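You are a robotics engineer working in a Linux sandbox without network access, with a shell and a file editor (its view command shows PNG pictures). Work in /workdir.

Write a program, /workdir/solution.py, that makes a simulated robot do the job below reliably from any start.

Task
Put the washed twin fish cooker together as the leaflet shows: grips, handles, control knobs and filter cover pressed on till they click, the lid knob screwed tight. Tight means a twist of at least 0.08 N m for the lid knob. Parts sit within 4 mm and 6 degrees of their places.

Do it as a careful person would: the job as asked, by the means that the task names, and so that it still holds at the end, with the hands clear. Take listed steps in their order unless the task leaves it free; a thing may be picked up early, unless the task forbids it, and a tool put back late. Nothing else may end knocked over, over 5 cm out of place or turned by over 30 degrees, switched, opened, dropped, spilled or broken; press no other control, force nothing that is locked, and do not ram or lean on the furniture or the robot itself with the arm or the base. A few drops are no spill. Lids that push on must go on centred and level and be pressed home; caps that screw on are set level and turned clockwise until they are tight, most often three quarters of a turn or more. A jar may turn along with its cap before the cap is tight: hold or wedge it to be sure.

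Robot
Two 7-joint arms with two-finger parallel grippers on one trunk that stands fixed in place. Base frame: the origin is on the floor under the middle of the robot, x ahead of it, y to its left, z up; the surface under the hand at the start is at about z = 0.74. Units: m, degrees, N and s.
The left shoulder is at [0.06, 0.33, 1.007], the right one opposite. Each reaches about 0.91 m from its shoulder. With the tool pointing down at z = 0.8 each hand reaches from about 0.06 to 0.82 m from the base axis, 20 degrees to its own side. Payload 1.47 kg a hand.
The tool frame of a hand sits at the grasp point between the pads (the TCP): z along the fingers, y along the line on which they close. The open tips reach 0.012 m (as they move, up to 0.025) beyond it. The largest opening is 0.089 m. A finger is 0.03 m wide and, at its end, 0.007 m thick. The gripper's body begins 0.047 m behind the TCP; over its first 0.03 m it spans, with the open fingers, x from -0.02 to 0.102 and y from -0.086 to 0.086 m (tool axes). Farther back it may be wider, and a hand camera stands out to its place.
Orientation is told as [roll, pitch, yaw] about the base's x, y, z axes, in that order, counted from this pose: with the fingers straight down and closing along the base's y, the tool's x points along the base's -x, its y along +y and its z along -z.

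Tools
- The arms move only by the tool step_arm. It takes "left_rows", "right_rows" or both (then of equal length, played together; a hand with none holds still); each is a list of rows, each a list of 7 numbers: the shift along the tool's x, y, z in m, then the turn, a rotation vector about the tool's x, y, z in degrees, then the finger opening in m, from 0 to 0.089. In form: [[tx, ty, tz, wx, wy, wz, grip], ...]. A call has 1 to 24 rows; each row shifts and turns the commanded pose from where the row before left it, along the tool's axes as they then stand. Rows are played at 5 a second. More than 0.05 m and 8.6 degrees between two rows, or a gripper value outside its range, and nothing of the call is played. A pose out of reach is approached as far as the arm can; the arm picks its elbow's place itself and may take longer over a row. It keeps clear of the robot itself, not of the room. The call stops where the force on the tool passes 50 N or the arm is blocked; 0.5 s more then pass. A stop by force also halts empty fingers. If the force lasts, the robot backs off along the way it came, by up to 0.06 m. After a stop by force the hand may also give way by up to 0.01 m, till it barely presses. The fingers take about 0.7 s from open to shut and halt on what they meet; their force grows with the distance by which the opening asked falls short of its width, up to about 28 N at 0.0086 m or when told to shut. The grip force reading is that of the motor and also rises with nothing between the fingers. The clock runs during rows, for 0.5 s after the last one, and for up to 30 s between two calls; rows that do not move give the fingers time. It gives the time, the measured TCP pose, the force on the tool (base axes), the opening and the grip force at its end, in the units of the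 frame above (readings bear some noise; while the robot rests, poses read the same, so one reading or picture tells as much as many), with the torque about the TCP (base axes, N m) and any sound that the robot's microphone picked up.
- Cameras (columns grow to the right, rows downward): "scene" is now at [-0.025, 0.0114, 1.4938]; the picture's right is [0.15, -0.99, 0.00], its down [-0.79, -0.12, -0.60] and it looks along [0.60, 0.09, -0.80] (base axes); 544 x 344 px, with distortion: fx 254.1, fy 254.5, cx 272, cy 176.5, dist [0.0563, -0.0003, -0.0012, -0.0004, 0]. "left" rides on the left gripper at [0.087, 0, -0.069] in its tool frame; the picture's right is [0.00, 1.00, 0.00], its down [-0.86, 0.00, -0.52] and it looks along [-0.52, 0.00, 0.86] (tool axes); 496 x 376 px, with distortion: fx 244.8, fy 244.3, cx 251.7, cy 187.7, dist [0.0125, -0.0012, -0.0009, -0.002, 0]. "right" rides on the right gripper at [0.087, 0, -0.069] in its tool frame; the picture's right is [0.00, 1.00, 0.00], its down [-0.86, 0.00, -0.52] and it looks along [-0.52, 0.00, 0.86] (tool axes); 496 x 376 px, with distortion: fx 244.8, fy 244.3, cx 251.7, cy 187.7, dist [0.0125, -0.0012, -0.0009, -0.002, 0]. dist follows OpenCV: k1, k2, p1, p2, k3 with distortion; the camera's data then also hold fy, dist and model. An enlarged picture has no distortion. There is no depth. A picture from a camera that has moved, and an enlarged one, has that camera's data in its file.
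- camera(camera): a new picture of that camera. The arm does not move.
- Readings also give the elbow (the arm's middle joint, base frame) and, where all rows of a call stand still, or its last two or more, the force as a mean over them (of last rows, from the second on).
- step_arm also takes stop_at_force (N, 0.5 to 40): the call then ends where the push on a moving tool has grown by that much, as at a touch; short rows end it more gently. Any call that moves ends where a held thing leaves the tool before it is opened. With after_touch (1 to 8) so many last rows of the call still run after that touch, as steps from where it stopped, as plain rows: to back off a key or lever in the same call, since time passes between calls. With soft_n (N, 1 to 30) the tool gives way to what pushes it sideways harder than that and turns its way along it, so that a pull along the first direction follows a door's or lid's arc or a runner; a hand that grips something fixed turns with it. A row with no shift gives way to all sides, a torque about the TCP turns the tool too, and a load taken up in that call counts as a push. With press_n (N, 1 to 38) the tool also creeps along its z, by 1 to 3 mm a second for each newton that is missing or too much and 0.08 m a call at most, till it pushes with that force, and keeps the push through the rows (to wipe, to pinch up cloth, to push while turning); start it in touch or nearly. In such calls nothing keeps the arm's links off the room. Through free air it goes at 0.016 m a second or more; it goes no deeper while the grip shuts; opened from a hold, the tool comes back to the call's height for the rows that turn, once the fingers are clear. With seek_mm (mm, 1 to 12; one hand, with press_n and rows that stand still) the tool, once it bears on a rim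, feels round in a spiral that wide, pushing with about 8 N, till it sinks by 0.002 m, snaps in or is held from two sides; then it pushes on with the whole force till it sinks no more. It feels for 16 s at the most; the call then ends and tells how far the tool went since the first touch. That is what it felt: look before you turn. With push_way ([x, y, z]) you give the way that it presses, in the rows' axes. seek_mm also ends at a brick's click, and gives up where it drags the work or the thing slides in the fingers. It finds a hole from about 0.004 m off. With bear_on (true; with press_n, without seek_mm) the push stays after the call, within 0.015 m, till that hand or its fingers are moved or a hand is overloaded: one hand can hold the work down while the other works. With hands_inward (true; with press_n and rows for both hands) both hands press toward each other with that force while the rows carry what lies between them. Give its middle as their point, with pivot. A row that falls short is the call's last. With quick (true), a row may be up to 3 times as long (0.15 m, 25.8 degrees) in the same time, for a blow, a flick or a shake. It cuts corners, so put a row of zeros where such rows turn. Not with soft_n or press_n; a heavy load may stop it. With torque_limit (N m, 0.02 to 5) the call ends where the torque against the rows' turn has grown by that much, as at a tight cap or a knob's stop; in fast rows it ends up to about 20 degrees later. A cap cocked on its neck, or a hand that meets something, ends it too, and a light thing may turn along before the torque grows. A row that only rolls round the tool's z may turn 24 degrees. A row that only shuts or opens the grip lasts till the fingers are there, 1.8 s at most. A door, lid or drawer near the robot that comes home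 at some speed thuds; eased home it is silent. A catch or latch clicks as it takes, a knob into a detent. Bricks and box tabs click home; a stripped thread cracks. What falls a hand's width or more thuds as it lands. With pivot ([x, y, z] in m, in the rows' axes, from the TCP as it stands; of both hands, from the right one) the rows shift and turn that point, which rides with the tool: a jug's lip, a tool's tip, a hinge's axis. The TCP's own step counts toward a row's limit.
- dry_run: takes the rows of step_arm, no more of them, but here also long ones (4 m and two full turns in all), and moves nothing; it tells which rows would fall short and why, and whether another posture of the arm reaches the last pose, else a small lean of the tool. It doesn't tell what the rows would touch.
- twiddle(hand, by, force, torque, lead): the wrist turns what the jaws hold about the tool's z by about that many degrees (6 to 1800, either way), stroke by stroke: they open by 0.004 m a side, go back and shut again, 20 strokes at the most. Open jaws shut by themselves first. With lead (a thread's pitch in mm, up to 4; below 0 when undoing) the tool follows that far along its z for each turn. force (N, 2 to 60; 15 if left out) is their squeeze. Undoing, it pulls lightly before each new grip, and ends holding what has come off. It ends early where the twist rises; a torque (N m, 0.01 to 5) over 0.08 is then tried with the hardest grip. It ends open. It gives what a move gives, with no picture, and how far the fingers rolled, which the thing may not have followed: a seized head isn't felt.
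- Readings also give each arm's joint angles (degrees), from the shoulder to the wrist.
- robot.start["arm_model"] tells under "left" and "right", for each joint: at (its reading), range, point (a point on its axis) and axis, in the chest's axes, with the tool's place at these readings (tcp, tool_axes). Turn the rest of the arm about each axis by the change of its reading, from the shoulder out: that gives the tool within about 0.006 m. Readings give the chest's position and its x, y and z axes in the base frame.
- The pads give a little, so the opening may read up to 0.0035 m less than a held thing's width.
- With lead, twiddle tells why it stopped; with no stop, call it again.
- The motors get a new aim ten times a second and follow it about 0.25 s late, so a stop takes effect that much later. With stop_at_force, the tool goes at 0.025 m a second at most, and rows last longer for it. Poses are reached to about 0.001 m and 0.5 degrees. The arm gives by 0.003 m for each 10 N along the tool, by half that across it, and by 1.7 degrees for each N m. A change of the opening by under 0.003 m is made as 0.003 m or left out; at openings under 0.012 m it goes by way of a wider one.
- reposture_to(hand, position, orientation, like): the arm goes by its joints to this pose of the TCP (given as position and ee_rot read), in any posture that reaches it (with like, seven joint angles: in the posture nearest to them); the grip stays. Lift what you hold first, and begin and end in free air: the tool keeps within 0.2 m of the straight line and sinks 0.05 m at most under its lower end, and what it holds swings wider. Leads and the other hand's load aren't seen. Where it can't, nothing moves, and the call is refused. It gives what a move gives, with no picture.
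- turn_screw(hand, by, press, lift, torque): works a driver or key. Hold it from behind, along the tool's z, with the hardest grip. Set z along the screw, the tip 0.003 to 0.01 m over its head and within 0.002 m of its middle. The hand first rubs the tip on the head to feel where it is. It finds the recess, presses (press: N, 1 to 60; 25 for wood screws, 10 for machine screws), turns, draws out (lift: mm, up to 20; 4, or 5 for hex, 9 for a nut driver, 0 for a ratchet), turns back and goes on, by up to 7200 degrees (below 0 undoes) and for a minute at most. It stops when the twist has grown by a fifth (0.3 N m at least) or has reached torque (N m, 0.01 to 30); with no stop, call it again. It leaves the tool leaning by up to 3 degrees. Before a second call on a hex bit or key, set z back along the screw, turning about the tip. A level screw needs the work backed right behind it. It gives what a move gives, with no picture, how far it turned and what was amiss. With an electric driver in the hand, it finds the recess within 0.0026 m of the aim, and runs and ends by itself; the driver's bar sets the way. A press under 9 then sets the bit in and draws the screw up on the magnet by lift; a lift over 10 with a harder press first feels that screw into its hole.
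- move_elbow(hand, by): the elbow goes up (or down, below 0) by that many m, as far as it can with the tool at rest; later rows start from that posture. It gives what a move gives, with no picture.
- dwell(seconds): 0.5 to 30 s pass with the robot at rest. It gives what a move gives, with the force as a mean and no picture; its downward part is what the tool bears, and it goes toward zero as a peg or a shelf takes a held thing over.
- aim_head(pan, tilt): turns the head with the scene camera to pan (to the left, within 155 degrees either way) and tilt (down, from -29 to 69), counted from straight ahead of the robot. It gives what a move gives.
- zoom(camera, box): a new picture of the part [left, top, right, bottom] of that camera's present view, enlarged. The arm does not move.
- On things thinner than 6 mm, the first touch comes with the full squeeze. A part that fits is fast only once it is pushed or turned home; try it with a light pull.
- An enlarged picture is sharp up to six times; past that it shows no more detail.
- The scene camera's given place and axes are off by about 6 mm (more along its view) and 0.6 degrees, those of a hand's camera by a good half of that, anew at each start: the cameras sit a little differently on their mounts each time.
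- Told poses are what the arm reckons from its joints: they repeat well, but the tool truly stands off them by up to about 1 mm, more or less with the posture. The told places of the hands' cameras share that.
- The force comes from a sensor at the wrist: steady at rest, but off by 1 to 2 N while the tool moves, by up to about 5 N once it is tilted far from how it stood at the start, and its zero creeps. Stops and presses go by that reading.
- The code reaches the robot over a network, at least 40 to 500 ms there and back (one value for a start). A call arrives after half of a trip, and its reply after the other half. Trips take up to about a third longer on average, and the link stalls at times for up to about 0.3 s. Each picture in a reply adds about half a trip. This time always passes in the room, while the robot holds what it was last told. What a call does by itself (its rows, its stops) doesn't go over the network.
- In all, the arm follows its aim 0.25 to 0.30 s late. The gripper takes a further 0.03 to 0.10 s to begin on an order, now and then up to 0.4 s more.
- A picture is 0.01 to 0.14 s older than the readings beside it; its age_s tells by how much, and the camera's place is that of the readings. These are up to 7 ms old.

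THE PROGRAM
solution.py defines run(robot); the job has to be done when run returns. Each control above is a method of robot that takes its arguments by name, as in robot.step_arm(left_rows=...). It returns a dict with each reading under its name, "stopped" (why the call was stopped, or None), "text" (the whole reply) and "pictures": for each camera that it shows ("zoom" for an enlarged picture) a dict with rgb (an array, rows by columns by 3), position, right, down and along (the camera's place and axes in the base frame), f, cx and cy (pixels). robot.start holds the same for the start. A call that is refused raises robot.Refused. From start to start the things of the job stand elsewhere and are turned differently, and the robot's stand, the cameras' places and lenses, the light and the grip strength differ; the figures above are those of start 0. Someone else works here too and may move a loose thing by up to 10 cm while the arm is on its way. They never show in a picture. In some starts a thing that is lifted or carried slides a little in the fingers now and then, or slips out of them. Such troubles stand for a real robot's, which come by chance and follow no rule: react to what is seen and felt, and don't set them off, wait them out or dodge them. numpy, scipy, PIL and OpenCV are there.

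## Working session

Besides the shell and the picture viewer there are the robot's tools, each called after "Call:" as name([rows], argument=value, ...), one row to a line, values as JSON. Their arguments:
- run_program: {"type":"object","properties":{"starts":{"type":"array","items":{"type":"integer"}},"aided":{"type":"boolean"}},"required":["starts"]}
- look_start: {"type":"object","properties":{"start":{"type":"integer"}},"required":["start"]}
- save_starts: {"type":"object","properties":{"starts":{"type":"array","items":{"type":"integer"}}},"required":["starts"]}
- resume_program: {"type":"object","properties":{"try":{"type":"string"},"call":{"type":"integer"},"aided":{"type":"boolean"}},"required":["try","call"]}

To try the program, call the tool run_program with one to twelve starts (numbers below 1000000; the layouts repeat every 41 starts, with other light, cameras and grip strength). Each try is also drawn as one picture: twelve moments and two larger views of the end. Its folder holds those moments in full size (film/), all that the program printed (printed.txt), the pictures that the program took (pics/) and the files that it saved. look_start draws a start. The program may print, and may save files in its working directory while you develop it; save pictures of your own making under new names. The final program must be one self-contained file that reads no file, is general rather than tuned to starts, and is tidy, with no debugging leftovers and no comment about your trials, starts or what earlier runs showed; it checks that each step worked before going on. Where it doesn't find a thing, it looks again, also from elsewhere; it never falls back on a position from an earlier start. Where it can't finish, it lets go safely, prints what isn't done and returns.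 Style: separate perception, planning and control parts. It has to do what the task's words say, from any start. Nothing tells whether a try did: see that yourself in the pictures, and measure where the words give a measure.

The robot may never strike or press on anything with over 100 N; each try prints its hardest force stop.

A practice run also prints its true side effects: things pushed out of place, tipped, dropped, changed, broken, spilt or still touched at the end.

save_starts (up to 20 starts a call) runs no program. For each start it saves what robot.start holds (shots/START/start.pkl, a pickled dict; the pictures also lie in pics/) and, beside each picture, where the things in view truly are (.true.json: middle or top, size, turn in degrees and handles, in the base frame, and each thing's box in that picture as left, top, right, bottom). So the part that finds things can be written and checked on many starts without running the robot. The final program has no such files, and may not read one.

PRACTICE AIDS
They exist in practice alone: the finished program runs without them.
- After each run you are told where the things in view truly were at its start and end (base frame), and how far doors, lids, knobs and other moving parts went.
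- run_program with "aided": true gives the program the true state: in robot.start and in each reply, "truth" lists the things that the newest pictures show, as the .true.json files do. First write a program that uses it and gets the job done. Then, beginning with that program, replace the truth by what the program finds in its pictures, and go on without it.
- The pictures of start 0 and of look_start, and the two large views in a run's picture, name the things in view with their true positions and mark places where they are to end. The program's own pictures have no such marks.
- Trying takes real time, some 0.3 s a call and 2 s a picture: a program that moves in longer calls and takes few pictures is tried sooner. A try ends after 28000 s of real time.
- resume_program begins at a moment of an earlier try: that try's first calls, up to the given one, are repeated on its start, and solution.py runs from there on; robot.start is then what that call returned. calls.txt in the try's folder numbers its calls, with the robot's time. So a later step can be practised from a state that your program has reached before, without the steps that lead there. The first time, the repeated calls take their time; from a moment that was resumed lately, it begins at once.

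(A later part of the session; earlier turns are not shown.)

```bash
cd /workdir && cat src/c_parts.py
```

```text
TABLE_TOP, MAT_TOP = 0.740, 0.748
ROUND = 1e-6


def housing_shape():
    s = Shape(3)
    outer, inner = centred(240.0, 200.0, 12.0), centred(230, 190, 7)
    s.prism(outer, 16, 125, 2.0, SHINY, foot=False)
    s.walls(outer, inner, 16, 125)
    s.prism(centred(244.5, 204.5, 14.0), 6.2, 17.1, 4.0, shade=1)
    s.solid(-120, 120, -100, 100, 0, 14)
    s.block(-59.2, 59.2, 99, 155.1, 8, 94.5, 1, shade=1)
    s.tint(DARK, (-20, 0, 20), (120, 140), 94)
    for side in (-1, 1):
        s.post(side * 40.0, 132.2, 8.1, 94.5, 110, foot=False)
        s.paint(circle(1.8, side * 40.0, 132.2, 6), 115.4, 0)
        s.block(*sorted((side * 119, side * 150.7)), -59.1, 19.5, 82.1, 89.8, 0.7, crease=True)
        for y in (-45.7, 4.8):
            s.post(side * 140.8, y, 7.1, 89.8, 103.2, 0.5, foot=False, crease=True)
    holder, hollow = rectangle(119.2, 161.9, 44.1, 95.9, 4), rectangle(123.3, 159.5, 46.8, 93.6, 1.5)
    s.prism(holder, 61.4, 80.4, 1.2, shade=1)
    s.prism(hollow[::-1], 64, 80.4, 0.5, foot=False, crease=True)
    s.walls(holder, hollow, 61.4, 80.4)
    s.solid(120, 162, 44, 96, 62, 64)
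    return s


def pot_shape():
    s = Shape(4)
    flange, wall, inner = centred(245.4, 205.5), centred(225, 183.5, 7), centred(217, 177, 5)
    s.prism(flange, 98, 100)
    s.prism(inner[::-1], 0, 100, 0.5, foot=False, crease=True)
    s.walls(flange, inner, 98, 100)
    s.walls(wall, inner, 0, 98)
    s.solid(-109, 109, -89, 89, 0, 3)
    s.tint(DARK, (-60, 0, 60), (-40, 40), 3)
    return s


def heater_shape():
    s = Shape(3)
    s.block(-64.6, 64.6, 64.6, 112, 82.4, 128.2, 1.5, shade=1)
    s.solid(-64.6, 64.6, 64.6, 112, 63, 82.4)
    s.tint(DARK, (-58, -12, 12, 58), (72, 104), 128)
    for side in (-1, 1):
        s.post(side * 38, 88.2, 6, 128.2, 138, 0.8, foot=False, crease=True)
        for angle in range(-30, 211, 30):
            s.paint(rectangle(17, 22.2, -1.2, 1.2) @ turn(UP, angle)[:2, :2].T + (side * 38, 88.2), 128.2, -1)
        bends = [(21, 72, 108.5), (21, 32.4, 108.5), (21, 32.4, 10.2), (21, 2.7, 10.2), (82, 2.7, 10.2),
                 (82, -109, 10.2), (28, -109, 10.2), (28, -37, 10.2), (0, -37, 10.2)]
        s.tube(np.array(bends) * (side, 1, 1), 7.4, 10, 1)
        s.solid(side * 82 - 2, side * 82 + 2, -60, -50, 0, 8)
    return s


def mark_shape(z, shade, *outlines):
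    """Marks on a thing's top or, at height 0, holes in its underside."""
    s = Shape(0.7)
    for outline in outlines:
        s.paint(outline, z, shade, UP if z else -UP)
    return s


def grip_marks_shape():
    """The pin holes in a grip's underside, and the groove under its cap."""
    s = mark_shape(0, 1, circle(4.9, 0, -25), circle(4.9, 0, 25))
    for side in (-1, 1):
        s.line((11.5 * side, -35, 13.9), (11.5 * side, 35, 13.9), unit(np.array([side, 0, -0.05])), (side, 0, 0), 0.0, 1, True)
    return s


def knob_shape(colour):
    s = Shape(2)
    s.post(0, 0, 30, 0, 10.8, 0.5)
    s.post(0, 0, 29, 10.8, 17, 2, foot=False, crease=True)
    s.spacing = 1
    s.paint(rectangle(-1, 1, -13, -3), 17, 1)
    s.tint(colour, (-7, 7), (-5, 0, 5), 14)
    return s


def guard_shape():
    s = Shape(3)
    s.prism(centred(199.6, 139.4), 0, 3.0, 0.5)
    s.prism(centred(190.0, 129.8)[::-1], 0, 3.0, foot=False)
    s.solid(-100, 100, -70, 70, 0, 1)
    s.block(-2.0, 2.0, -30.0, 30.0, 3, 60.0, 1, foot=False)
    s.spacing = 26
    for slat in range(-8, 9):
        s.paint(centred(6.3, 129.8, 0, slat * 11.05), 2.0, 0)
    return s


def basket_shape():
    s = Shape(3)
    rim, inner = centred(90.3, 130.1, 4), centred(86.3, 126.1, 1)
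    s.prism(rim, 56, 59, 0.5)
    s.prism(inner[::-1], 56, 59, 0.5)
    s.walls(rim, inner, 0, 59)
    s.solid(-44, 44, -64, 64, 0, 2)
    s.block(-11.4, 11.4, -101.6, -63.6, 80, 83.4, 0.3)
    s.block(-11.4, 11.4, -66.6, -63.6, 59, 80, 0.3, foot=False)
    s.block(-3.9, 3.9, -94.7, -80.7, 83.4, 93.8, 1, foot=False, crease=True)
    return s


def lid_shape():
    s = Shape(3)
    half = [(35.7, -102.7), (35.7, -69.7), (70.3, -69.7), (70.3, -102.7), (122.7, -102.7), (122.7, 102.7),
            (33.5, 102.7), (33.5, 65.7)]
    s.prism(np.vstack([half, np.array(half)[::-1] * (-1, 1)]), 6.7, 10.5, 0.5)
    s.solid(-122.7, 122.7, -69.7, 65.7, 6.7, 10.5)
    s.solid(-35.7, 35.7, -102.7, -69.7, 6.7, 10.5)
    s.solid(-100, 100, -60, 60, 0, 6.7)
    for side in (-1, 1):
        s.solid(*sorted((side * 70.3, side * 122.7)), -102.7, -69.7, 6.7, 10.5)
        s.solid(*sorted((side * 33.5, side * 122.7)), 65.7, 102.7, 6.7, 10.5)
        frame = [(33, 25), (12.3, 25), (12.3, 22), (30, 22), (30, -22), (12.3, -22), (12.3, -25), (33, -25)]
        s.prism(np.array(frame) * side + (0, 22), 10.5, 28.9, 0.3, shade=1)
        s.solid(*sorted((side * 30, side * 33)), -3, 47, 10.5, 28.9)
        for y in (-3, 44):
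            s.solid(*sorted((side * 12.3, side * 33)), y, y + 3, 10.5, 28.9)
    for slot in range(6):
        s.paint(centred(3.9, 31.8, 0, (slot - 2.5) * 8.4, 22), 10.5, 1)
    s.post(0, -41.8, 5.8, 10.5, 21.7, 0.8, foot=False, crease=True)
    s.tint(GREY, (-90, -55, 55, 90), (-50, 0, 50), 10)
    return s


def cup_shape():
    s = Shape(2)
    outer, inner = centred(32.7, 42.5, 4), centred(27, 36.7, 1.5)
    s.prism(outer, 0, 40, 1.2)
    s.prism(inner[::-1], 0, 40, 1, foot=False)
    s.solid(-16, 16, -21, 21, 0, 39)
    s.tint(ORANGE, (-10, 0, 10), (-15, 0, 15), 32)
    return s


def grip_shape():
    s = Shape(2)
    s.block(-11.5, 11.5, -41.7, 41.7, 0, 14, 0.3, shade=1)
    s.block(-11.5, 11.5, -41.7, 41.7, 14, 23.4, 3, shade=1, foot=False)
    s.tint(DARK, (-5, 5), (-34, -17, 0, 17, 34), 18)
    return s


def handle_shape():
    s = Shape(2)
    s.block(-11.7, 11.7, 30.6, 60.2, 0, 17.7, 1.2, shade=1)
    s.block(-10.8, 10.8, -59, 30.6, 1.2, 16.4, 3)
    s.tint(DARK, (-5, 5), (38, 45, 52), 14)
    s.tint(RED, (-4, 4), (-50, -33, -15, 2, 20), 13)
    return s


def filter_shape(colour):
    s = Shape(2)
    s.block(-28.4, 28.4, -20.3, 20.3, 0, 8.8, 0.8, shade=1 if colour == DARK else 0)
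    s.tint(colour, (-22, -8, 8, 22), (-14, 0, 14), 8)
    return s


def cover_shape():
    s = Shape(2)
    s.block(-36.8, 36.8, -28.8, 28.8, 0, 12, 1, shade=1)
    for slot in range(7):
        s.paint(centred(4.3, 38.3, 0, (slot - 3) * 8.7), 12, -1)
    s.tint(DARK, (-28, -10, 10, 28), (-24, 24), 11)
    return s


def lid_knob_shape():
    s = Shape(1.5)
    s.post(0, 0, 33.4, 15.2, 28.2, 2, shade=1)
    s.post(0, 0, 17.5, 0, 15.2, 0.5, shade=1)
    s.prism(circle(2.8, count=12)[::-1], 0, 5, shade=-1, crease=True)
    s.tint(DARK, (-9, 0, 9), (-9, 0, 9), 21.5)
    return s


def fingers_shape():
    """The wide open fingers in the tool's frame."""
    s = Shape(1.5)
    for side in (-1, 1):
        s.block(-14.7, 14.7, *sorted((side * 44.5, side * 52.2)), -23, 11.4, shade=1, foot=False)
        s.solid(-16, 16, *sorted((side * 47, side * 58)), -30, -4)
    return s


def slab_shape(width, depth, thickness, colour):
    s = Shape(8)
    s.prism(centred(width, depth), 0, thickness, foot=False)
    s.solid(-width / 2, width / 2, -depth / 2, depth / 2, 0, thickness)
    xs, ys = np.linspace(12 - width / 2, width / 2 - 12, 12), np.linspace(12 - depth / 2, depth / 2 - 12, 12)
    s.tint(colour, xs, ys[[0, -1]], thickness)
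    s.tint(colour, xs[[0, -1]], ys, thickness)
    return s


def block_shape(*boxes):
    s = Shape(8)
    for box in boxes:
        s.solid(*box)
    return s


@dataclass(frozen=True)
class Pinch:
    """Two opposite faces for the pads, in mm. At yaw 0 they face along the thing's y, at roll 90 along its z.

    A slanted pinch holds a heavy thing by its flange, with the outer fingertip as a prop under it.
    """
    centre: tuple
    yaw: float
    width: float
    length: float
    height: float
    slant: float = 0.0
    roll: float = 0.0

    def offset(self, other):
        """How far it lies from another pinch, or from that one's mirror image if they are slanted."""
        return np.abs(self.centre) - np.abs(other.centre) if self.slant else np.subtract(self.centre, other.centre)


def round_pinches(z, diameter, height):
    return [Pinch((0, 0, z), yaw, diameter, 4, height) for yaw in range(0, 180, 30)]


def box_pinches(z, width, depth, height):
    """Across the middle of a box both ways, and near the ends of its long sides."""
    ends = [(side * (width / 2 - 12), 0, 0, depth) for side in (-1, 1) if width > 50]
    ends += [(0, side * (depth / 2 - 12), 90, width) for side in (-1, 1) if depth > 50]
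    return ([Pinch((0, 0, z), 0, depth, min(width, 30), height), Pinch((0, 0, z), 90, width, min(depth, 30), height)]
            + [Pinch((x, y, z), yaw, across, 24, height) for x, y, yaw, across in ends])


def tumbled(roll, pitch):
    return turn((0, 1, 0), pitch) @ turn((1, 0, 0), roll)


@dataclass(eq=False)
class Kind:
    """A sort of thing. The period is the turn after which it is the same again.

    The rests are the turns about its x axis in which it may lie, the tumbles the further turns about x and y in which
    it may end after a fall. After the turns of its twins it has the same outline, and only its mark tells them apart.
    The yaws are a range that it is known to face in. It may come on a stand.
    """
    name: str
    shape: Shape
    period: float
    pinches: list = ()
    count: int = 1
    rests: tuple = (0,)
    tumbles: tuple = ()
    twins: tuple = ((0, 180),)
    mark: object = None
    floors: tuple = (MAT_TOP, TABLE_TOP)
    yaws: tuple = ()
    pointer: bool = False
    fixed: bool = False
    stand: object = None

    def at_rest(self, place):
        """The pose turned into the nearest attitude in which the thing can lie on a level surface."""
        up, angles = place[2, :3], np.radians(self.rests)[:, None]
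        ups = np.vstack([np.cos(angles) * UP + np.sin(angles) * unit(up * (1, 1, 0)), np.eye(3), -np.eye(3)])
        return stood(place, ups[(ups @ up).argmax()])

    def turned_like(self, place, other):
        """Of the poses in which the thing is the same as in the place, the one that is nearest to the other pose."""
        yaw = yaw_of(inverse(place) @ other)
        return place @ flat(0, 0, 0, yaw - wrapped(yaw, self.period))

    def look_alikes(self, place):
        """The pose, and those in which the thing has the same outline."""
        middle = (self.shape.boxes[:, 0].min(0) + self.shape.boxes[:, 1].max(0)) / 2
        return [place] + [place @ about(middle, tumbled(*twin)) for twin in self.twins if self.mark]


TABLE = Kind("table", slab_shape(800, 1500, 30, WOOD), 180, fixed=True)
WIDE_MAT = Kind("wide mat", slab_shape(370, 450, 8, LIGHT), 180, count=2, floors=(TABLE_TOP,), yaws=(-15, 15), fixed=True)
NARROW_MAT = Kind("narrow mat", slab_shape(109, 439, 8, BLUE), 180, floors=(TABLE_TOP,), yaws=(-15, 15), fixed=True)
LEAFLET = Kind("leaflet", slab_shape(420, 297, 2, LIGHT), 360, rests=(60,), floors=(TABLE_TOP,), yaws=(-130, -50), fixed=True)
WALL = Kind("wall", block_shape((-1500, 1500, -1000, -750, -710, 1500), (400, 650, -1000, 1500, -710, 1500)), 360)
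UNSEEN = Kind("unseen things", block_shape((-400, 400, -750, 750, 30, 210), (220, 400, -750, 750, 210, 300)), 360)
FINGERS = Kind("fingers", fingers_shape(), 360)
POINTER = Kind("pointer", mark_shape(17, 1, rectangle(-1, 1, -13, -3)), 360)
GRIP_MARKS = Kind("pin holes and groove", grip_marks_shape(), 180)
SHAFT_HOLE = Kind("shaft hole", mark_shape(0, 1, circle(4.4)), ROUND)
SOCKET = Kind("socket", mark_shape(0, 1, centred(9.8, 16.2, 0, 0, 45.3)), 360)
SLOTS = Kind("slots", mark_shape(12, -1, *[centred(4.3, 38.3, 0, x) for x in (-17.4, 0, 17.4)]), 180)
MOUTH = Kind("mouth", mark_shape(40, 0, centred(27.6, 37.3)), 180)
STAND = Kind("heater stand", block_shape((-68, 68, 61, 115, 0, 64)), 360)
HOUSING = Kind("housing", housing_shape(), 360, floors=(TABLE_TOP,))
POT = Kind("pot", pot_shape(), 180, [Pinch((x, y, 81.4), yaw, 14, 30, 14, -25)
                                     for x, y, yaw in ((0, 87.3, 0), (0, -87.3, 180), (107.3, 0, -90), (-107.3, 0, 90))])
HEATER = Kind("heater", heater_shape(), 360, [Pinch((0, 88, 113), 0, 48, 30, 30)], tumbles=((-38, 0),), stand=STAND)
LID = Kind("lid", lid_shape(), 360, [Pinch((0, 22, 20), 90, 66, 30, 18)])
GUARD = Kind("guard", guard_shape(), 180, [Pinch((0, 0, 47), 90, 4, 30, 24)])
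BASKET = Kind("basket", basket_shape(), 360, [Pinch((0, -61, 73), 90, 24, 30, 20)], 2)
HANDLE = Kind("handle", handle_shape(), 360,
              [Pinch((0, 45, 9), 90, 24, 30, 18), Pinch((0, 8, 9), 90, 22, 30, 16), Pinch((0, -30, 9), 90, 22, 30, 16),
               Pinch((0, -30, 9), 90, 15.5, 30, 22, roll=90)], 2, tumbles=((0, 90), (0, -90), (180, 0)), mark=SOCKET)
GRIP = Kind("side grip", grip_shape(), 180, box_pinches(12, 24, 84, 24) + [Pinch((0, y, 12), 90, 24, 24, 23, roll=90) for y in (-30, 30)],
            2, tumbles=((0, 90), (180, 0)), twins=((0, 90), (0, 180), (0, 270)), mark=GRIP_MARKS)
COVER = Kind("filter cover", cover_shape(), 180, box_pinches(6, 74, 58, 12), tumbles=((180, 0),), mark=SLOTS)
CUP = Kind("drip cup", cup_shape(), 180, box_pinches(31, 33, 43, 18) + box_pinches(9, 33, 43, 18),
           tumbles=((90, 0), (0, 90), (180, 0)), twins=((90, 0), (180, 0), (270, 0)), mark=MOUTH)
GREASE_FILTER = Kind("grease filter", filter_shape(LIGHT), 180, box_pinches(5.5, 57, 41, 7))
CHARCOAL_FILTER = Kind("charcoal filter", filter_shape(DARK), 180, box_pinches(5.5, 57, 41, 7))
RED_KNOB, WHITE_KNOB = (Kind(name, knob_shape(colour), 360, round_pinches(8.5, 30, 17), tumbles=((90, 0), (180, 0)),
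                             mark=SHAFT_HOLE, pointer=True) for name, colour in (("red knob", RED), ("white knob", LIGHT)))
LID_KNOB = Kind("lid knob", lid_knob_shape(), ROUND, round_pinches(21.5, 34, 13) + round_pinches(7.5, 18, 15),
                rests=(0, 180, 62))
PARTS = [HOUSING, POT, HEATER, LID, GUARD, BASKET, HANDLE, COVER, GRIP, CUP, CHARCOAL_FILTER, GREASE_FILTER,
         RED_KNOB, WHITE_KNOB, LID_KNOB]

BULKY, FLOATING = (POT, HEATER, GUARD, BASKET, LID), (POT, GUARD, BASKET, LID)
RESTS, CLICKS, SCREWS = "rests", "clicks", "screws"


@dataclass(frozen=True)
class Step:
    """One part and its seat in the frame of its base, in mm.

    At entry over the seat it meets pins or a rim. Where the fingers can't follow, it is let go at drop over the seat.
    """
    part: Kind
    base: Kind
    seat: tuple
    entry: float
    joint: str = RESTS
    which: int = 0
    drop: float = 0.0

    @property
    def hover(self):
        return (self.entry - self.drop + 10) * MM


STEPS = [
    Step(CUP, HOUSING, (141.5, 70, 64), 16),
    Step(GRIP, HOUSING, (-140, -20, 90), 13, CLICKS),
    Step(GRIP, HOUSING, (140, -20, 90), 13, CLICKS),
    Step(POT, HOUSING, (0, 0, 28), 30),
    Step(HEATER, HOUSING, (0, 44, 32), 20),
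    Step(RED_KNOB, HEATER, (-38, 88, 128), 10, CLICKS),
    Step(WHITE_KNOB, HEATER, (38, 88, 128), 10, CLICKS),
    Step(GUARD, HOUSING, (0, -5, 46), 5),
    Step(BASKET, HOUSING, (-53, -10, 49), 5),
    Step(BASKET, HOUSING, (53, -10, 49), 5),
    Step(HANDLE, BASKET, (0, -133, 83), 11, CLICKS, 0),
    Step(HANDLE, BASKET, (0, -133, 83), 11, CLICKS, 1),
    Step(LID, POT, (0, 0, 93), 7),
    Step(GREASE_FILTER, LID, (0, 22, 10.6), 18.3, drop=17),
    Step(CHARCOAL_FILTER, LID, (0, 22, 19.6), 9.3, drop=8),
    Step(LID_KNOB, LID, (0, -42, 11), 11, SCREWS),
    Step(COVER, LID, (0, 22, 22), 7, CLICKS),
]

DOWN = pose(rotation=np.diag([-1.0, 1.0, -1.0]))
WIDEST = 0.089


def tip_reach(opening):
    """How far the fingertips stand beyond the TCP."""
    return np.interp(opening / MM, (0, 15, 30, 45, 60, 75, 89), (24.4, 25.3, 25.2, 23.7, 21.5, 17.4, 12.6)) * MM


def gripper_boxes(opening):
    """The gripper in the tool's frame. The first two boxes are the pads."""
    tip, half = tip_reach(opening) / MM, opening / 2 / MM
    pairs = [(15, half, half + 7.5, tip - 40, tip), (9, half + 7, half + 12, tip - 40, tip - 8),
             (14, half, half + 22, tip - 62, tip - 33), (9, 40, 58 + 0.63 * half, -92, -42)]
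    boxes = [(-x, x, *sorted((side * y0, side * y1)), z0, z1) for x, y0, y1, z0, z1 in pairs for side in (-1, 1)]
    boxes += [(-24, 24, -52, 52, -150, -47), (-53, -24, -20, 20, -122, -82), (24, 72, -8, 8, -125, -75),
              (68, 104, -15, 15, -98, -55), (-48, 48, -48, 48, -260, -150)]
    return np.reshape(boxes, (-1, 3, 2)).transpose(0, 2, 1) * MM


class Thing:
    """One thing in the room. It moves along with its base, which is another thing, a hand or None.

    Its seat is where it belongs in the frame of its base, once it has been mounted.
    """

    def __init__(self, kind, place):
        self.kind, self.base, self.offset = kind, None, place
        self.seat, self.failed = None, []

    @property
    def pose(self):
        return self.offset if self.base is None else self.base.pose @ self.offset

    @pose.setter
    def pose(self, place):
        self.offset = place if self.base is None else inverse(self.base.pose) @ place

    @property
    def boxes(self):
        return self.kind.shape.boxes

    @property
    def hull(self):
        """One box round all of its boxes."""
        return np.array([[self.boxes[:, 0].min(0), self.boxes[:, 1].max(0)]])

    @property
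    def corners(self):
        return apply(self.pose, corners(self.boxes).reshape(-1, 3))

    @property
    def middle(self):
        points = self.corners
        return (points.min(0) + points.max(0)) / 2

    @property
    def bottom(self):
        return self.lowest(self.pose)

    def lowest(self, place):
        return apply(place, corners(self.boxes))[..., 2].min()

    def grounded(self, place, floor):
        return raised(place, floor - self.lowest(place))

    @property
    def stack(self):
        """The things that bear this one, from the lowest on, and itself."""
        return (self.base.stack if isinstance(self.base, Thing) else []) + [self]

    @property
    def due(self):
        """Where a mounted thing is when it and all that bears it are in their seats."""
        return self.base.due @ self.seat if self.base else self.pose

    def attach(self, base):
        place, self.base = self.pose, base
        self.pose = place

    @contextlib.contextmanager
    def supposed_at(self, place):
        base, offset = self.base, self.offset
        self.base, self.offset = None, place
        try:
            yield
        finally:
            self.base, self.offset = base, offset

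    def borne_by(self, things, firmly=False):
        """The first of the things that is this one or bears it, if any. A floating part isn't borne firmly."""
        if self in things:
            return self
        if isinstance(self.base, Thing) and not (firmly and self.kind in FLOATING):
            return self.base.borne_by(things, firmly)
        return None

    def failures(self, grasp):
        """A cost for being like the grasps that have failed on it."""
        return sum(3 * (gap(grasp.hold, hold)[1] < 25) for hold in self.failed)


def merged(thing, riders):
    """One kind for a thing together with what is mounted on it."""
    shape = Shape(0)
    for rider in riders:
        part, place = rider.kind.shape, inverse(thing.pose) @ rider.pose
        ways = (part.rows[:, 3:12].reshape(-1, 3) @ place[:3, :3].T).reshape(-1, 9)
        shape.rows = np.vstack([shape.rows, np.c_[apply(place, part.rows[:, :3]), ways, part.rows[:, 12:]]])
        shape.boxes = np.vstack([shape.boxes, np.sort(apply(place, part.boxes), 1)])
    return Kind(thing.kind.name, shape, 360, floors=thing.kind.floors)
```

```bash
cd /workdir && cat src/g_plan.py
```

```text
@dataclass
class Leg:
    """A stretch of a route: tool poses and postures, gone through by rows or in a swing of the joints."""
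    tools: np.ndarray
    joints: np.ndarray
    swing: bool = False


class Router:
    """Finds routes for a hand with a given opening and load, which is (boxes, pose in the tool's frame)."""

    MARGIN, TIGHT, ELBOW_MARGIN, SKIM, HEADROOM = 0.014, 0.002, 0.012, 0.018, 0.03
    SWING_HEIGHT, CEILING = 1.02, 1.16
    BENDS = np.vstack([(0, 0), circle(0.15, count=8), circle(0.32, count=8), circle(0.55, count=8)])

    def __init__(self, arm, space, opening, load=None):
        self.arm, self.space, self.boxes, self.load = arm, space, gripper_boxes(opening), load
        self.pivot = apply(load[1], corners(load[0])).mean((0, 1)) if load else np.zeros(3)

    def clearance(self, tools, enough):
        result = self.space.clearance(tools, self.boxes, enough)
        return np.minimum(result, self.space.clearance(tools @ self.load[1], self.load[0], enough)) if self.load else result

    def elbow_room(self, joints):
        return self.space.distance(self.arm.balls(joints)).min(1) - Arm.BALL

    def footing(self, joints):
        """The room that is left if the elbow strays: where the upper arm stands upright, rows may take it either way."""
        room = self.space.distance(self.arm.balls(joints)[:, :4]).min(1) - Arm.BALL
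        return (room - 0.12 * ramp(np.abs(joints[..., 1]), 16, 8)).min()

    def _passable(self, joints, start):
        """Whether the arm keeps its limits and its distance, or at least gets no nearer to anything than it is."""
        room = min(self.ELBOW_MARGIN, self.elbow_room(start)[0] - 2 * MM)
        return (self.arm.allows(joints) | ~self.arm.allows(start)).all() and self.elbow_room(joints).min() >= room

    def _glide(self, joints, tools, margin):
        if self.clearance(tools, max(margin, 0) + MM).min() < margin:
            return None
        postures = self.arm.track(joints, tools)
        arrives = gap(self.arm.tools(postures[-1])[0], tools[-1])[0] < 3 * MM
        safe = self._passable(postures, joints) and self.footing(postures) >= min(0, self.footing(joints) - 0.01)
        return Leg(tools, postures) if arrives and safe else None

    def _chain(self, joints, stretches):
        legs = []
        for tools, margin in stretches:
            leg = self._glide(legs[-1].joints[-1] if legs else joints, tools, margin)
            if leg is None:
                return None
            legs.append(leg)
        return legs

    def _margin_at(self, tool):
        return min(self.clearance(tool, self.MARGIN)[0] - 0.5 * MM, self.TIGHT)

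    def reachable(self, tools, *ends):
        spare = min(0.012, *self.arm.solve(np.array(ends))[1]) - 1e-4
        return self.arm.within_reach(tools, self.pivot, spare)

    def straight(self, joints, start, goal):
        tools = np.array([*self.reachable(between(start, goal), start, goal)[:-1], goal])
        return self._chain(joints, [(tools, min(self._margin_at(start), self._margin_at(goal)))])

    def _lift(self, start, goal, height, inset=0.0):
        """The tops over start and goal, and the stretches up from the one and down to the other.

        An inset moves the tops toward the robot's middle, away from the wall.
        """
        tops, ways = [], []
        for end in (start, goal):
            rise = max(height - end[2, 3], 0)
            knee = raised(end, min(rise, 0.07))
            tops.append(shifted(raised(end, rise), (0, -np.sign(end[1, 3]) * inset * (rise > 0.1), 0)))
            ways.append(np.array([end, *self.reachable([*between(end, knee), *between(knee, tops[-1])], start, goal)]))
        return tops, (ways[0][1:], self._margin_at(start)), (ways[1][::-1], self._margin_at(goal))

    def by_rows(self, joints, start, goal):
        """Up, across as low as it is safe, and down."""
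        for height in np.arange(min(max(start[2, 3] + 0.02, goal[2, 3]), self.CEILING - MM), self.CEILING, 0.015):
            tops, up, down = self._lift(start, goal, height)
            across = self.reachable(self.arm.arc(*tops), start, goal)
            if self.clearance(across, self.MARGIN).min() >= self.MARGIN:
                return self._chain(joints, [up, (across, self.TIGHT), down])
        return None

    def _courses(self, start, goal):
        """Bent ways across, first those that keep the load over the bare table and away from its edges."""
        tools = np.array([start, *self.arm.arc(start, goal, 40)])
        share = np.linspace(0, 1, len(tools))[:, None]
        shifts = np.array([3 * share * (1 - share) * ((1 - share) * a + share * b)
                           for a, b in itertools.product(self.BENDS, repeat=2)])
        points = (tools @ np.r_[self.pivot, 1])[:, :2] + shifts
        reach = np.linalg.norm(tools[:, :2, 3] + shifts - self.arm.shoulder[:2], axis=-1)
        below, about_it = (self.space.tops(points, margin + np.ptp(self.load[0]) / 3, self.SWING_HEIGHT) - MAT_TOP
                           for margin in (0.012, 0.085))
        risks = (1 + 8 * ramp(below, 0, 0.08) + 3 * ramp(about_it, 0.05, 0.15)
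                 + 20 * (self.space.tops(points, -0.05, TABLE_TOP) < TABLE_TOP - 0.01)
                 + 20 * (ramp(reach, 0.68, 0.76) + ramp(reach, 0.26, 0.19)))
        costs = ((risks[:, 1:] + risks[:, :-1]) * np.linalg.norm(np.diff(points, axis=1), axis=-1)).sum(1)
        for best in np.argsort(costs)[[0, 1, 3, 7, 15, 31]]:
            yield np.array([shifted(tool, (*shift, 0)) for tool, shift in zip(tools, shifts[best])])

    def _lowered(self, tools):
        """The poses as low as one can pass through them in turn, over their first and last one.

        A long load may sag in the fingers, so it gets headroom over tall things.
        """
        heights, lowest = np.arange(TABLE_TOP, self.CEILING, 0.005), []
        for tool in tools:
            column = np.array([raised(tool, height - tool[2, 3]) for height in heights])
            lowest.append(np.where(self.clearance(column, self.SKIM) < self.SKIM, self.CEILING, heights).min())
            hang = tool[2, 3] - apply(tool @ self.load[1], corners(self.load[0]))[..., 2].min()
            lowest[-1] += self.HEADROOM * (np.ptp(self.load[0]) > 0.1) * ramp(lowest[-1] - hang - TABLE_TOP, 0.04, 0.11)
        lowest[0], lowest[-1] = max(lowest[0], tools[0, 2, 3] + 0.01), max(lowest[-1], tools[-1, 2, 3] + 0.02)
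        along = np.r_[0, np.cumsum(np.linalg.norm(np.diff(tools[:, :2, 3], axis=0), axis=1))]
        heights = (lowest - 1.5 * np.maximum(np.abs(along - along[:, None]) - 0.015, 0)).max(1)
        return np.array([raised(tool, height - tool[2, 3]) for tool, height in zip(tools, heights)])

    def skimming(self, joints, start, goal):
        """A route on which the load would take least harm from a fall, or None."""
        for course in self._courses(start, goal) if np.linalg.norm((start - goal)[:2, 3]) > 0.06 else ():
            across = self._lowered(course)
            up, down = self._lift(start, goal, across[0, 2, 3])[1], self._lift(start, goal, across[-1, 2, 3])[2]
            legs = self._chain(joints, [up, (self.reachable(across, start, goal), self.MARGIN / 2), down])
            if legs:
                return legs
        return None

    def _swing(self, start, goal):
        joints = np.linspace(start, goal, int(np.abs(goal - start).max() / 4) + 2)
        tools = self.arm.tools(joints)
        gaps = self.clearance(tools, 2 * self.MARGIN)
        least = max(min(gaps[0], gaps[-1]) - 3 * MM, min(self.TIGHT, gaps[0] - MM))
        clear = gaps.min() >= least and self._passable(joints, start)
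        return Leg(tools, joints, True) if clear else None

    def by_swing(self, joints, start, goal):
        """Up, over by the joints, which sets the posture anew, and down."""
        for rise, inset in ((0, 0), (0, 0.12), (0.07, 0)):
            _, up, down = self._lift(start, goal, self.SWING_HEIGHT + rise, inset)
            first = self._chain(joints, [up])
            if first is None:
                continue
            risen = first[0].joints[-1]
            for swivel in self.arm.swivels:
                posture = self.arm.solve(down[0][0], swivel)[0][0]
                last = self.arm.allows(posture) and self.footing(posture) >= 0 and self._chain(posture, [down])
                if not last:
                    continue
                vias = [np.r_[via[:6], (risen[6] + posture[6]) / 2] for via in self.arm.vias]
                for stops in [[risen, posture]] + [[risen, via, posture] for via in vias]:
                    swings = [self._swing(a, b) for a, b in itertools.pairwise(stops)]
                    if all(swings):
                        swings[-1].tools[-1] = down[0][0]
                        return first + swings + last
        return None

    def route(self, joints, start, goal):
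        """The legs from start to goal, or None. The last leg comes down from above the goal."""
        distance, angle = gap(start, goal)
        sideways = np.linalg.norm((start - goal)[:2, 3])
        ways = [self.by_rows, self.by_swing] if self.load or distance < 0.1 else [self.by_swing, self.by_rows]
        if angle < 45 and sideways < 0.01 + 0.8 * abs(start[2, 3] - goal[2, 3]) and sideways < 0.08:
            ways.insert(0, self.straight)
        return next(filter(None, (way(joints, start, goal) for way in ways)), None)

    def detour(self, joints, start, goal):
        """A route that begins with a step out of a tight place, and if need be with a swing from there, or None."""
        ways = [-start[:3, 2], UP, *(np.r_[way, rise] for rise in (0.4, 0) for way in circle(1, count=8))]
        steps = (self._chain(joints, [(between(start, shifted(start, distance * unit(way)), 0.01), self._margin_at(start))])
                 for distance, way in itertools.product((0.03, 0.08), ways))
        steps = list(filter(None, steps))
        swings = (step + [self._swing(step[0].joints[-1], via)] for step in steps for via in self.arm.vias)
        for first in filter(all, itertools.chain(steps, swings)):
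            rest = self.route(first[-1].joints[-1], first[-1].tools[-1], goal)
            if rest:
                return first + rest
        return None


@dataclass(eq=False)
class Grasp:
    """The tool's pose in a thing's frame. Askew pads don't lie flat on its faces."""
    hold: np.ndarray
    width: float
    cost: float
    pinch: Pinch
    askew: bool

    @property
    def seated(self):
        """The hold when the thing is in its seat."""
        return rolled_holds(self)[-1] if self.pinch.slant else self.hold


@functools.cache
def grasps_of(kind):
    """All the ways to take a kind of thing by its pinches."""
    result, itself = [], Space([(kind.shape.boxes, np.eye(4))])
    for pinch in kind.pinches:
        frame = flat(*np.array(pinch.centre) * MM, pinch.yaw) @ pose(rotation=turn((1, 0, 0), pinch.slant + pinch.roll))
        xs, zs = np.meshgrid(np.linspace(-0.45, 0.45, 7) * pinch.length, np.linspace(-0.48, 0.48, 20) * pinch.height)
        pitches = (0, -15, 15, -30, 30) if pinch.slant else (-5, 5, *range(-180, 180, 10))
        for roll in (0,) if pinch.slant or pinch.length < 10 else (0, -12, 12):
            width = (pinch.width + pinch.height * np.sin(np.radians(abs(roll)))) * MM
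            found = []
            for pitch, flip in itertools.product(pitches, (0, 180)):
                sine, cosine = np.sin(np.radians(pitch)), np.cos(np.radians(pitch))
                aside, ahead = xs * cosine - zs * sine, -xs * sine - zs * cosine
                tool = frame @ pose(rotation=turn((0, 1, 0), pitch) @ turn((1, 0, 0), roll) @ turn(UP, flip)) @ DOWN
                askew = bool(pitch if pinch.slant else roll)
                for bite in [(7 - 15 * abs(sine)) / cosine] if pinch.slant else np.arange(-12, max(ahead.max() + 2, 7), 2):
                    covered = ((np.abs(aside) < 15) & (ahead < bite)).mean()
                    if covered > max(0.25, 4 / pinch.height):
                        cost = 3 * (1 - covered) + 1.5 * askew + 0.02 * np.hypot(*pinch.offset(kind.pinches[0])[:2])
                        found.append(Grasp(tool @ pose((0, 0, bite * MM - tip_reach(width))), width, cost, pinch, askew))
            gaps = itself.clearance([grasp.hold for grasp in found], gripper_boxes(width + 4 * MM), 2 * MM)
            result += [grasp for grasp, room in zip(found, gaps) if room > 1.2 * MM or pinch.slant]
    return result


def takes_beside(kind, grasp):
    """The grasps from the top that leave room for a given one and can stand the thing on the table, the best first."""
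    giving, result = Space([(gripper_boxes(grasp.width + play), grasp.hold) for play in (0, 0.012)]), []
    takes = [take for take in grasps_of(kind) if take.hold[2, 2] < -0.999 and take.width < 0.076
             and take.hold[2, 3] - tip_reach(take.width) > 1.5 * MM]
    for width in {take.width for take in takes}:
        group = [take for take in takes if take.width == width]
        gaps = [giving.clearance([take.hold for take in group], gripper_boxes(width + play), 4 * MM) for play in (0, 0.012)]
        result += itertools.compress(group, np.min(gaps, 0) > 2.5 * MM)
    return sorted(result, key=lambda take: take.cost)


def about_flange(grasp, angle):
    """A turn about the edge of the flange that a slanted pinch holds, which lowers the far side."""
    frame = flat(*np.array(grasp.pinch.centre) * MM, grasp.pinch.yaw)
    return about(apply(frame, np.array([0, 15.7, 16.6]) * MM), turn(frame[:3, 0], angle))


def rolled_holds(grasp):
    """The holds that the tool passes through as it rolls a slanted pinch upright."""
    return np.array([about_flange(grasp, angle) @ grasp.hold for angle in np.linspace(0, abs(grasp.pinch.slant), 6)])


@dataclass
class Transfer:
    """A plan to take a thing with a hand and to set it down in a place, or to pass it to the other hand."""
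    hand: object
    grasp: Grasp
    opening: float
    place: np.ndarray
    final: bool = False
    taken_by: Grasp = None


@dataclass
class Nudge:
    """A plan to push a thing into the open with the shut fingertips, which go straight from a start to an end."""
    hand: object
    start: np.ndarray
    end: np.ndarray


class Planner:
    """Chooses hands, grasps and places from what is known of the scene."""

    HOVER = 0.045
    BERTH = np.array([[-0.015], [0.015]])
    TRUNK = np.array([[(-0.2, -0.3, 0), (0.01, 0.3, 0.98)], [(-0.3, -0.06, 0.98), (-0.17, 0.06, 1.45)],
                      [(-0.2, -0.08, 1.45), (0, 0.08, 1.6)]])
    SHOULDER = np.array([[(-x, -y, low), (x, y, 0.07)]
                         for x, y, low in ((0.06, 0.06, -0.4), (0.115, 0.045, -0.1), (0.088, 0.088, -0.1), (0.045, 0.115, -0.1))])

    def __init__(self, scene, hands):
        self.scene, self.hands = scene, hands

    def other(self, hand):
        return self.hands[self.hands[0] is hand]

    def berth(self, hand, thing):
        """What to add to a thing's boxes: the helping hand keeps well off the cooker."""
< truncated lines 285-339 >
...ols[usable] @ pose((0, 0, -back)))[0] for back in (0, self.HOVER)]
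            room = np.min([around.distance(hand.arm.balls(joints)).min(1) for joints in postures], 0) - Arm.BALL
            costs[usable] += np.where(room > Router.ELBOW_MARGIN, ramp(room, 0.04, 0), np.inf)
        return costs, openings

    def picks(self, hand, thing, grasps):
        """The grasps that can take the thing where it lies, as (cost, grasp, opening), the best first."""
        costs, openings = self.rate(hand, thing, thing.pose, grasps)
        costs = costs + [grasp.cost + thing.failures(grasp) for grasp in grasps]
        return [(costs[i], grasps[i], openings[i]) for i in np.argsort(costs) if np.isfinite(costs[i])]

    def seatings(self, thing, step, seat):
        """The ways in which the assembling hand can set the thing on its seat, as (cost, grasp, place)."""
        grasps = [grasp for grasp in grasps_of(thing.kind) if not grasp.askew
                  and not grasp.pinch.offset(thing.kind.pinches[0]).any()
                  and (step.joint != SCREWS or grasp.hold[2, 2] < -0.999)]
        holds = [grasp.seated for grasp in grasps]
        hand, result = self.hands[0], []
        for yaw in np.arange(0, 360, max(thing.kind.period, 60)):
            place = raised(seat, step.drop * MM) @ flat(0, 0, 0, yaw)
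            costs = self.rate(hand, thing, place, grasps, step.hover, holds)[0]
            if thing.kind is POT:
                costs += self.rate(hand, thing, raised(place, step.hover), grasps, 0.07)[0] / 4
            result += [(cost, grasp, place) for cost, grasp in zip(costs, grasps) if np.isfinite(cost)]
        return sorted(result, key=lambda way: way[0] + way[1].cost)

    def regrip(self, things):
        """The best way for the assembling hand to grip one of the mounted things, as (thing, hold, opening), or None."""
        ways = []
        for thing in things:
            grasps = [grasp for grasp in grasps_of(thing.kind) if not grasp.askew]
            costs, openings = self.rate(self.hands[0], thing, thing.pose, grasps, holds=[grasp.seated for grasp in grasps])
            costs += [grasp.cost for grasp in grasps]
            best = costs.argmin()
            ways.append((costs[best], thing, grasps[best].seated, min(openings[best], grasps[best].width + 0.012)))
        cost, *way = min(ways, key=lambda way: way[0])
        return way if np.isfinite(cost) else None

    def can_carry(self, hand, thing, grasp, place):
        """Whether there are routes to the thing and, with it, on to the place."""
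        space, start = Space(self.bodies(hand, thing)), thing.pose @ grasp.hold
        router = Router(hand.arm, space, grasp.width, (thing.boxes, inverse(grasp.hold)))
        joints, goal = hand.joints, place @ grasp.hold
        if thing.base is not hand:
            hover = start @ pose((0, 0, -self.HOVER))
            legs = Router(hand.arm, Space(self.bodies(hand)), min(grasp.width + 0.022, WIDEST)).route(
                hand.arm.solve(hand.home)[0][0], hand.home, hover)
            if not legs:
                return False
            joints = hand.arm.track(legs[-1].joints[-1], between(hover, start))[-1]
        return bool(router.route(joints, start, goal) or router.skimming(joints, start, goal))

    def direct(self, thing, step, seatings, choosy):
        """A transfer by the assembling hand from where the thing lies to its seat. A choosy one shuns awkward grasps."""
        hand, limit = self.hands[0], 1.5 * seatings[0][0] + seatings[0][1].cost + (3 if choosy else np.inf)
        picks = {grasp: (cost, opening) for cost, grasp, opening in self.picks(hand, thing, list({way[1]: 0 for way in seatings}))}
        ways = [(picks[grasp][0] + 1.5 * cost, grasp, place) for cost, grasp, place in seatings if grasp in picks]
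        for cost, grasp, place in sorted(ways, key=lambda way: way[0])[:12]:
            if cost < limit and self.can_carry(hand, thing, grasp, raised(place, step.hover)):
                return Transfer(hand, grasp, picks[grasp][1], place, final=True)
        return None

    def spots(self, hand, thing, rest):
        """Free places on the table within the reach of this hand and the assembling one, the best first."""
        reaches = [self.hands[0].arm.shoulder[:2], hand.arm.shoulder[:2]]
        grid = [point for point in itertools.product(np.arange(0.2, 0.8, 0.025), np.arange(-0.4, 0.9, 0.025))
                if all(0.24 < np.linalg.norm(point - shoulder) < 0.75 for shoulder in reaches)]
        places = np.array([flat(x, y, MAT_TOP, yaw) for x, y in grid for yaw in range(0, 360, 30)])
        points = apply(rest, corners(thing.boxes).reshape(-1, 3))
        column = np.array([[points.min(0), points.max(0) + 0.1 * UP]])
        room = self.standing_things(hand, thing).clearance(places, column, 0.05)
        feet = corners(column)[0, ::2] @ places[:, :3, :3].transpose(0, 2, 1) + places[:, None, :3, 3]
        free = (room > 0.012) & self.scene.on_table(0.5 * (feet + feet.mean(1, keepdims=True)), 0.025).all(1)
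        places, room, feet = places[free], room[free], feet[free]
        if not len(places):
            return places
        depths = self.scene.mat_depths(np.linspace(feet, feet[:, (1, 3, 0, 2)], 6))
        even = (depths.min((0, 2)) > 0.01) | (depths.max((0, 2)) < -0.01)
        places[:, 2, 3] = np.where(depths.max((0, 2)) > 0, MAT_TOP, TABLE_TOP)
        places = places @ rest
        costs = (3 * np.linalg.norm(places[:, :2, 3] - thing.middle[:2], axis=1) + 2 * ramp(room, 0.05, 0.01)
                 + ~even * 0.15 / np.ptp(column[..., :2]) - 0.08 * (places[:, :3, :3] * thing.pose[:3, :3]).sum((1, 2))
                 + sum(~self.scene.on_table(feet, margin).all(1) for margin in (-0.015, 0.015, 0.05))
                 + sum(3 * ramp(np.linalg.norm(places[:, :2, 3] - shoulder, axis=1), 0.58, 0.75) for shoulder in reaches))
        return places[np.argsort(costs)]

    def staging(self, hand, thing, picks, rest, onward, leads_on=lambda: True):
        """A transfer that lays the thing down in the given rest where the assembling hand has an onward grasp."""
        picks = [pick for pick in picks if (rest @ pick[1].hold)[2, 2] < -0.3][:80]
        grasps, tried = [pick[1] for pick in picks], []
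        for place in self.spots(hand, thing, rest)[:800] if picks else ():
            if len(tried) > 30 or any(alike(place, other, 0.03, 20) for other in tried):
                continue
            costs = self.rate(hand, thing, place, grasps)[0] + [pick[0] for pick in picks]
            if not np.isfinite(costs.min()) or self.rate(self.hands[0], thing, place, onward)[0].min() > 2.5:
                continue
            _, grasp, opening = picks[costs.argmin()]
            if self.can_carry(hand, thing, grasp, raised(place, 0.02)):
                with thing.supposed_at(place):
                    if leads_on():
                        return Transfer(hand, grasp, opening, place)
            tried.append(place)
        return None

    def standing(self, hand, thing, picks, step, seatings):
        """A transfer that stands the thing upright where the assembling hand can take it to its seat."""
        onward = [grasp for grasp in {way[1]: 0 for way in seatings}
                  if apply(grasp.hold, corners(gripper_boxes(grasp.width)))[..., 2].min() > 1.2 * MM]
        return self.staging(hand, thing, picks, np.eye(4), onward[:30], lambda: self.direct(thing, step, seatings, True))

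    def shifting(self, hand, thing, picks):
        """A transfer that lays a leaning or toppled thing down as it is, where it can be taken from its top."""
        rest = pose(-UP * (corners(thing.boxes) @ thing.pose[2, :3]).min(), thing.pose[:3, :3])
        onward = [grasp for grasp in grasps_of(thing.kind) if grasp.hold[2, 2] < -0.75 and (rest @ grasp.hold)[2, 2] < -0.7]
        return self.staging(hand, thing, picks, rest, onward) if onward and tilt_of(rest) > 5 else None

    def passing(self, giver, thing, picks):
        """A transfer that holds an overturned thing out to the other hand, which takes it from its top."""
        taker = self.other(giver)
        across = unit(taker.arm.shoulder - giver.arm.shoulder)
        meeting = (giver.arm.shoulder + taker.arm.shoulder) / 2 + (0.42, 0, 0.07)
        pairs = [(cost + take.cost, grasp, opening, take) for cost, grasp, opening in picks[:200]
                 for take in takes_beside(thing.kind, grasp)[:3]]
        for _, grasp, opening, take in sorted(pairs, key=lambda pair: pair[0])[:40]:
            line = unit(grasp.hold[:3, 2] - take.hold[:3, 2])
            for spin in range(0, 360, 30):
                place = pose(meeting, turn(across, spin) @ Rotation.align_vectors([across], [line])[0].as_matrix())
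                if all(self.can_pose(hand, thing, place @ hold @ pose((0, 0, -back)))
                       for hand, hold in ((giver, grasp.hold), (taker, take.hold)) for back in (0, 0.1)):
                    if self.can_carry(giver, thing, grasp, place):
                        return Transfer(giver, grasp, opening, place, taken_by=take)
        return None

    def can_pose(self, hand, thing, tool):
        joints, slack = hand.arm.solve(tool)
        router = Router(hand.arm, Space(self.bodies(hand, thing)), WIDEST)
        return (slack[0] > 0.02 and hand.arm.allows(joints)[0] and abs(joints[0, 6]) < 130
                and router.clearance(tool, 0.03)[0] > 0.025 and router.elbow_room(joints)[0] > 0.025)

    def slides(self, thing):
        """How the thing can slide on what it lies on, as (heading, length, place), first to where it is open all round."""
        around, standing, result = self.scene.space(thing), self.standing_things(self.hands[0], thing), []
        floor = max(around.tops(thing.middle[None], 0, thing.bottom + 4 * MM)[0].clip(None, thing.bottom + 8 * MM), TABLE_TOP)
        level, lengths = thing.grounded(thing.kind.at_rest(thing.pose), floor), np.arange(0, 0.15, 0.01)
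        for yaw in heading(level[:, np.abs(level[2, :3]).argmin()]) + np.arange(0, 360, 15):
            places = np.array([shifted(level, length * turn(UP, yaw)[:, 0]) for length in lengths])
            points = np.array([apply(place, corners(thing.hull)[0]) for place in places])
            depths = self.scene.mat_depths(points)
            room = np.minimum(standing.clearance(pose(4 * MM * UP) @ places, thing.boxes, 2 * MM),
                              np.where(floor < MAT_TOP - MM, -depths.max(1), 1))
            borne = around.tops(points, 0, floor + 0.01).min(1) > floor - 0.01
            free = np.cumprod((room > np.maximum.accumulate(room) - 1.5 * MM) & borne)
            for i in np.flatnonzero(free * self.scene.on_table(points, 0.02).all(1))[3::2]:
                column = np.array([[points[i].min(0), points[i].max(0) + 0.1 * UP]])
                cost = (3 * ramp(standing.clearance(np.eye(4), column, 0.1)[0], 0.1, 0) + 5 * lengths[i]
                        + (depths[i].min() < 5 * MM) * ramp(depths[i].max(), -0.025, 0))
                result.append((cost, yaw, lengths[i], places[i]))
        return [slide for _, *slide in sorted(result, key=lambda slide: slide[0])]

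    def pushing(self, hand, thing, yaw, length, floor):
        """A way for a hand to push the thing that far along a heading, on a floor at that height, or None."""
        way, boxes, itself = turn(UP, yaw)[:, 0], gripper_boxes(0), Space([(thing.boxes, thing.pose)])
        lying = Space([(thing.boxes, thing.grounded(thing.kind.at_rest(thing.pose), floor))])
        router = Router(hand.arm, Space(self.bodies(hand, thing)), 0)
        leans = [turn((*axis, 0), lean) for lean in (0, 20, 40) for axis in circle(1, count=8 if lean else 1)]
        for lean, rise, spin in itertools.product(leans, (3 * MM, 0.011), (90, 270, 0, 180)):
            tool = pose(rotation=turn(UP, yaw) @ lean @ turn(UP, spin)) @ DOWN
            tips = apply(tool, corners(boxes[:2]).reshape(-1, 3))
            tool = shifted(tool, (*thing.middle[:2], floor + rise) - tips[tips[:, 2] < tips[:, 2].min() + MM].mean(0))
            line = np.array([shifted(tool, -back * way) for back in np.arange(0, np.ptp(thing.boxes) + 0.03, 2 * MM)])
            gaps = itself.clearance(line, boxes, 6 * MM)
            if max(gaps.min(), lying.clearance(line, boxes, MM).min()) > -3 * MM or gaps[-1] < 3 * MM:
                continue
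            start = line[np.flatnonzero(gaps < 3 * MM)[-1] + 1]
            end = shifted(start, (length + 4 * MM) * way)
            way_in = between(raised(start, self.HOVER), start)
            path = np.array([raised(start, self.HOVER), *way_in, *between(start, end, 0.01), raised(end, self.HOVER)])
            joints, slacks = hand.arm.solve(path)
            if (min(router.clearance(path, 3 * MM).min(), itself.clearance(way_in, boxes, 3 * MM).min()) > 2 * MM
                    and hand.arm.allows(joints).all() and slacks.min() > 0.01 and np.abs(joints[:, 6]).max() < 150
                    and router.elbow_room(joints).min() > Router.ELBOW_MARGIN
                    and router.route(hand.arm.solve(hand.home)[0][0], hand.home, path[0])):
                return Nudge(hand, start, end)
        return None

    def nudging(self, thing):
        """A push that takes the thing to where a hand can grip it, or None."""
        barred = []
        for yaw, length, place in self.slides(thing):
            with thing.supposed_at(place):
                if barred.count(yaw) > 2 or not any(self.picks(hand, thing, grasps_of(thing.kind)) for hand in self.hands):
                    continue
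            for hand in self.hands:
                if plan := self.pushing(hand, thing, yaw, length, thing.lowest(place)):
                    return plan
            barred.append(yaw)
        return None

    def transfer(self, thing, step, seat, choosy):
        """The next transfer that brings the thing to its seat, or nearer to it. If there is none, a nudge."""
        seatings = self.seatings(thing, step, seat)
        if not seatings:
            raise Setback(f"the seat of the {thing.kind.name} is out of reach")
        choosy = choosy and not thing.kind.stand
        plan = None if choosy and tilt_of(thing.pose) > 5 else self.direct(thing, step, seatings, choosy)
        if plan:
            return plan
        options = [(hand, picks) for hand in self.hands if (picks := self.picks(hand, thing, grasps_of(thing.kind)))]
        options.sort(key=lambda option: option[1][0][0])
        for hand, picks in options:
            plan = plan or self.standing(hand, thing, picks, step, seatings)
        plan = plan or self.direct(thing, step, seatings, False)
        for way, (hand, picks) in itertools.product((self.shifting, self.passing), options):
            plan = plan or way(hand, thing, picks)
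        plan = plan or self.nudging(thing)
        if plan is None:
            raise Setback(f"no hand can take the {thing.kind.name} where it lies")
        return plan
```

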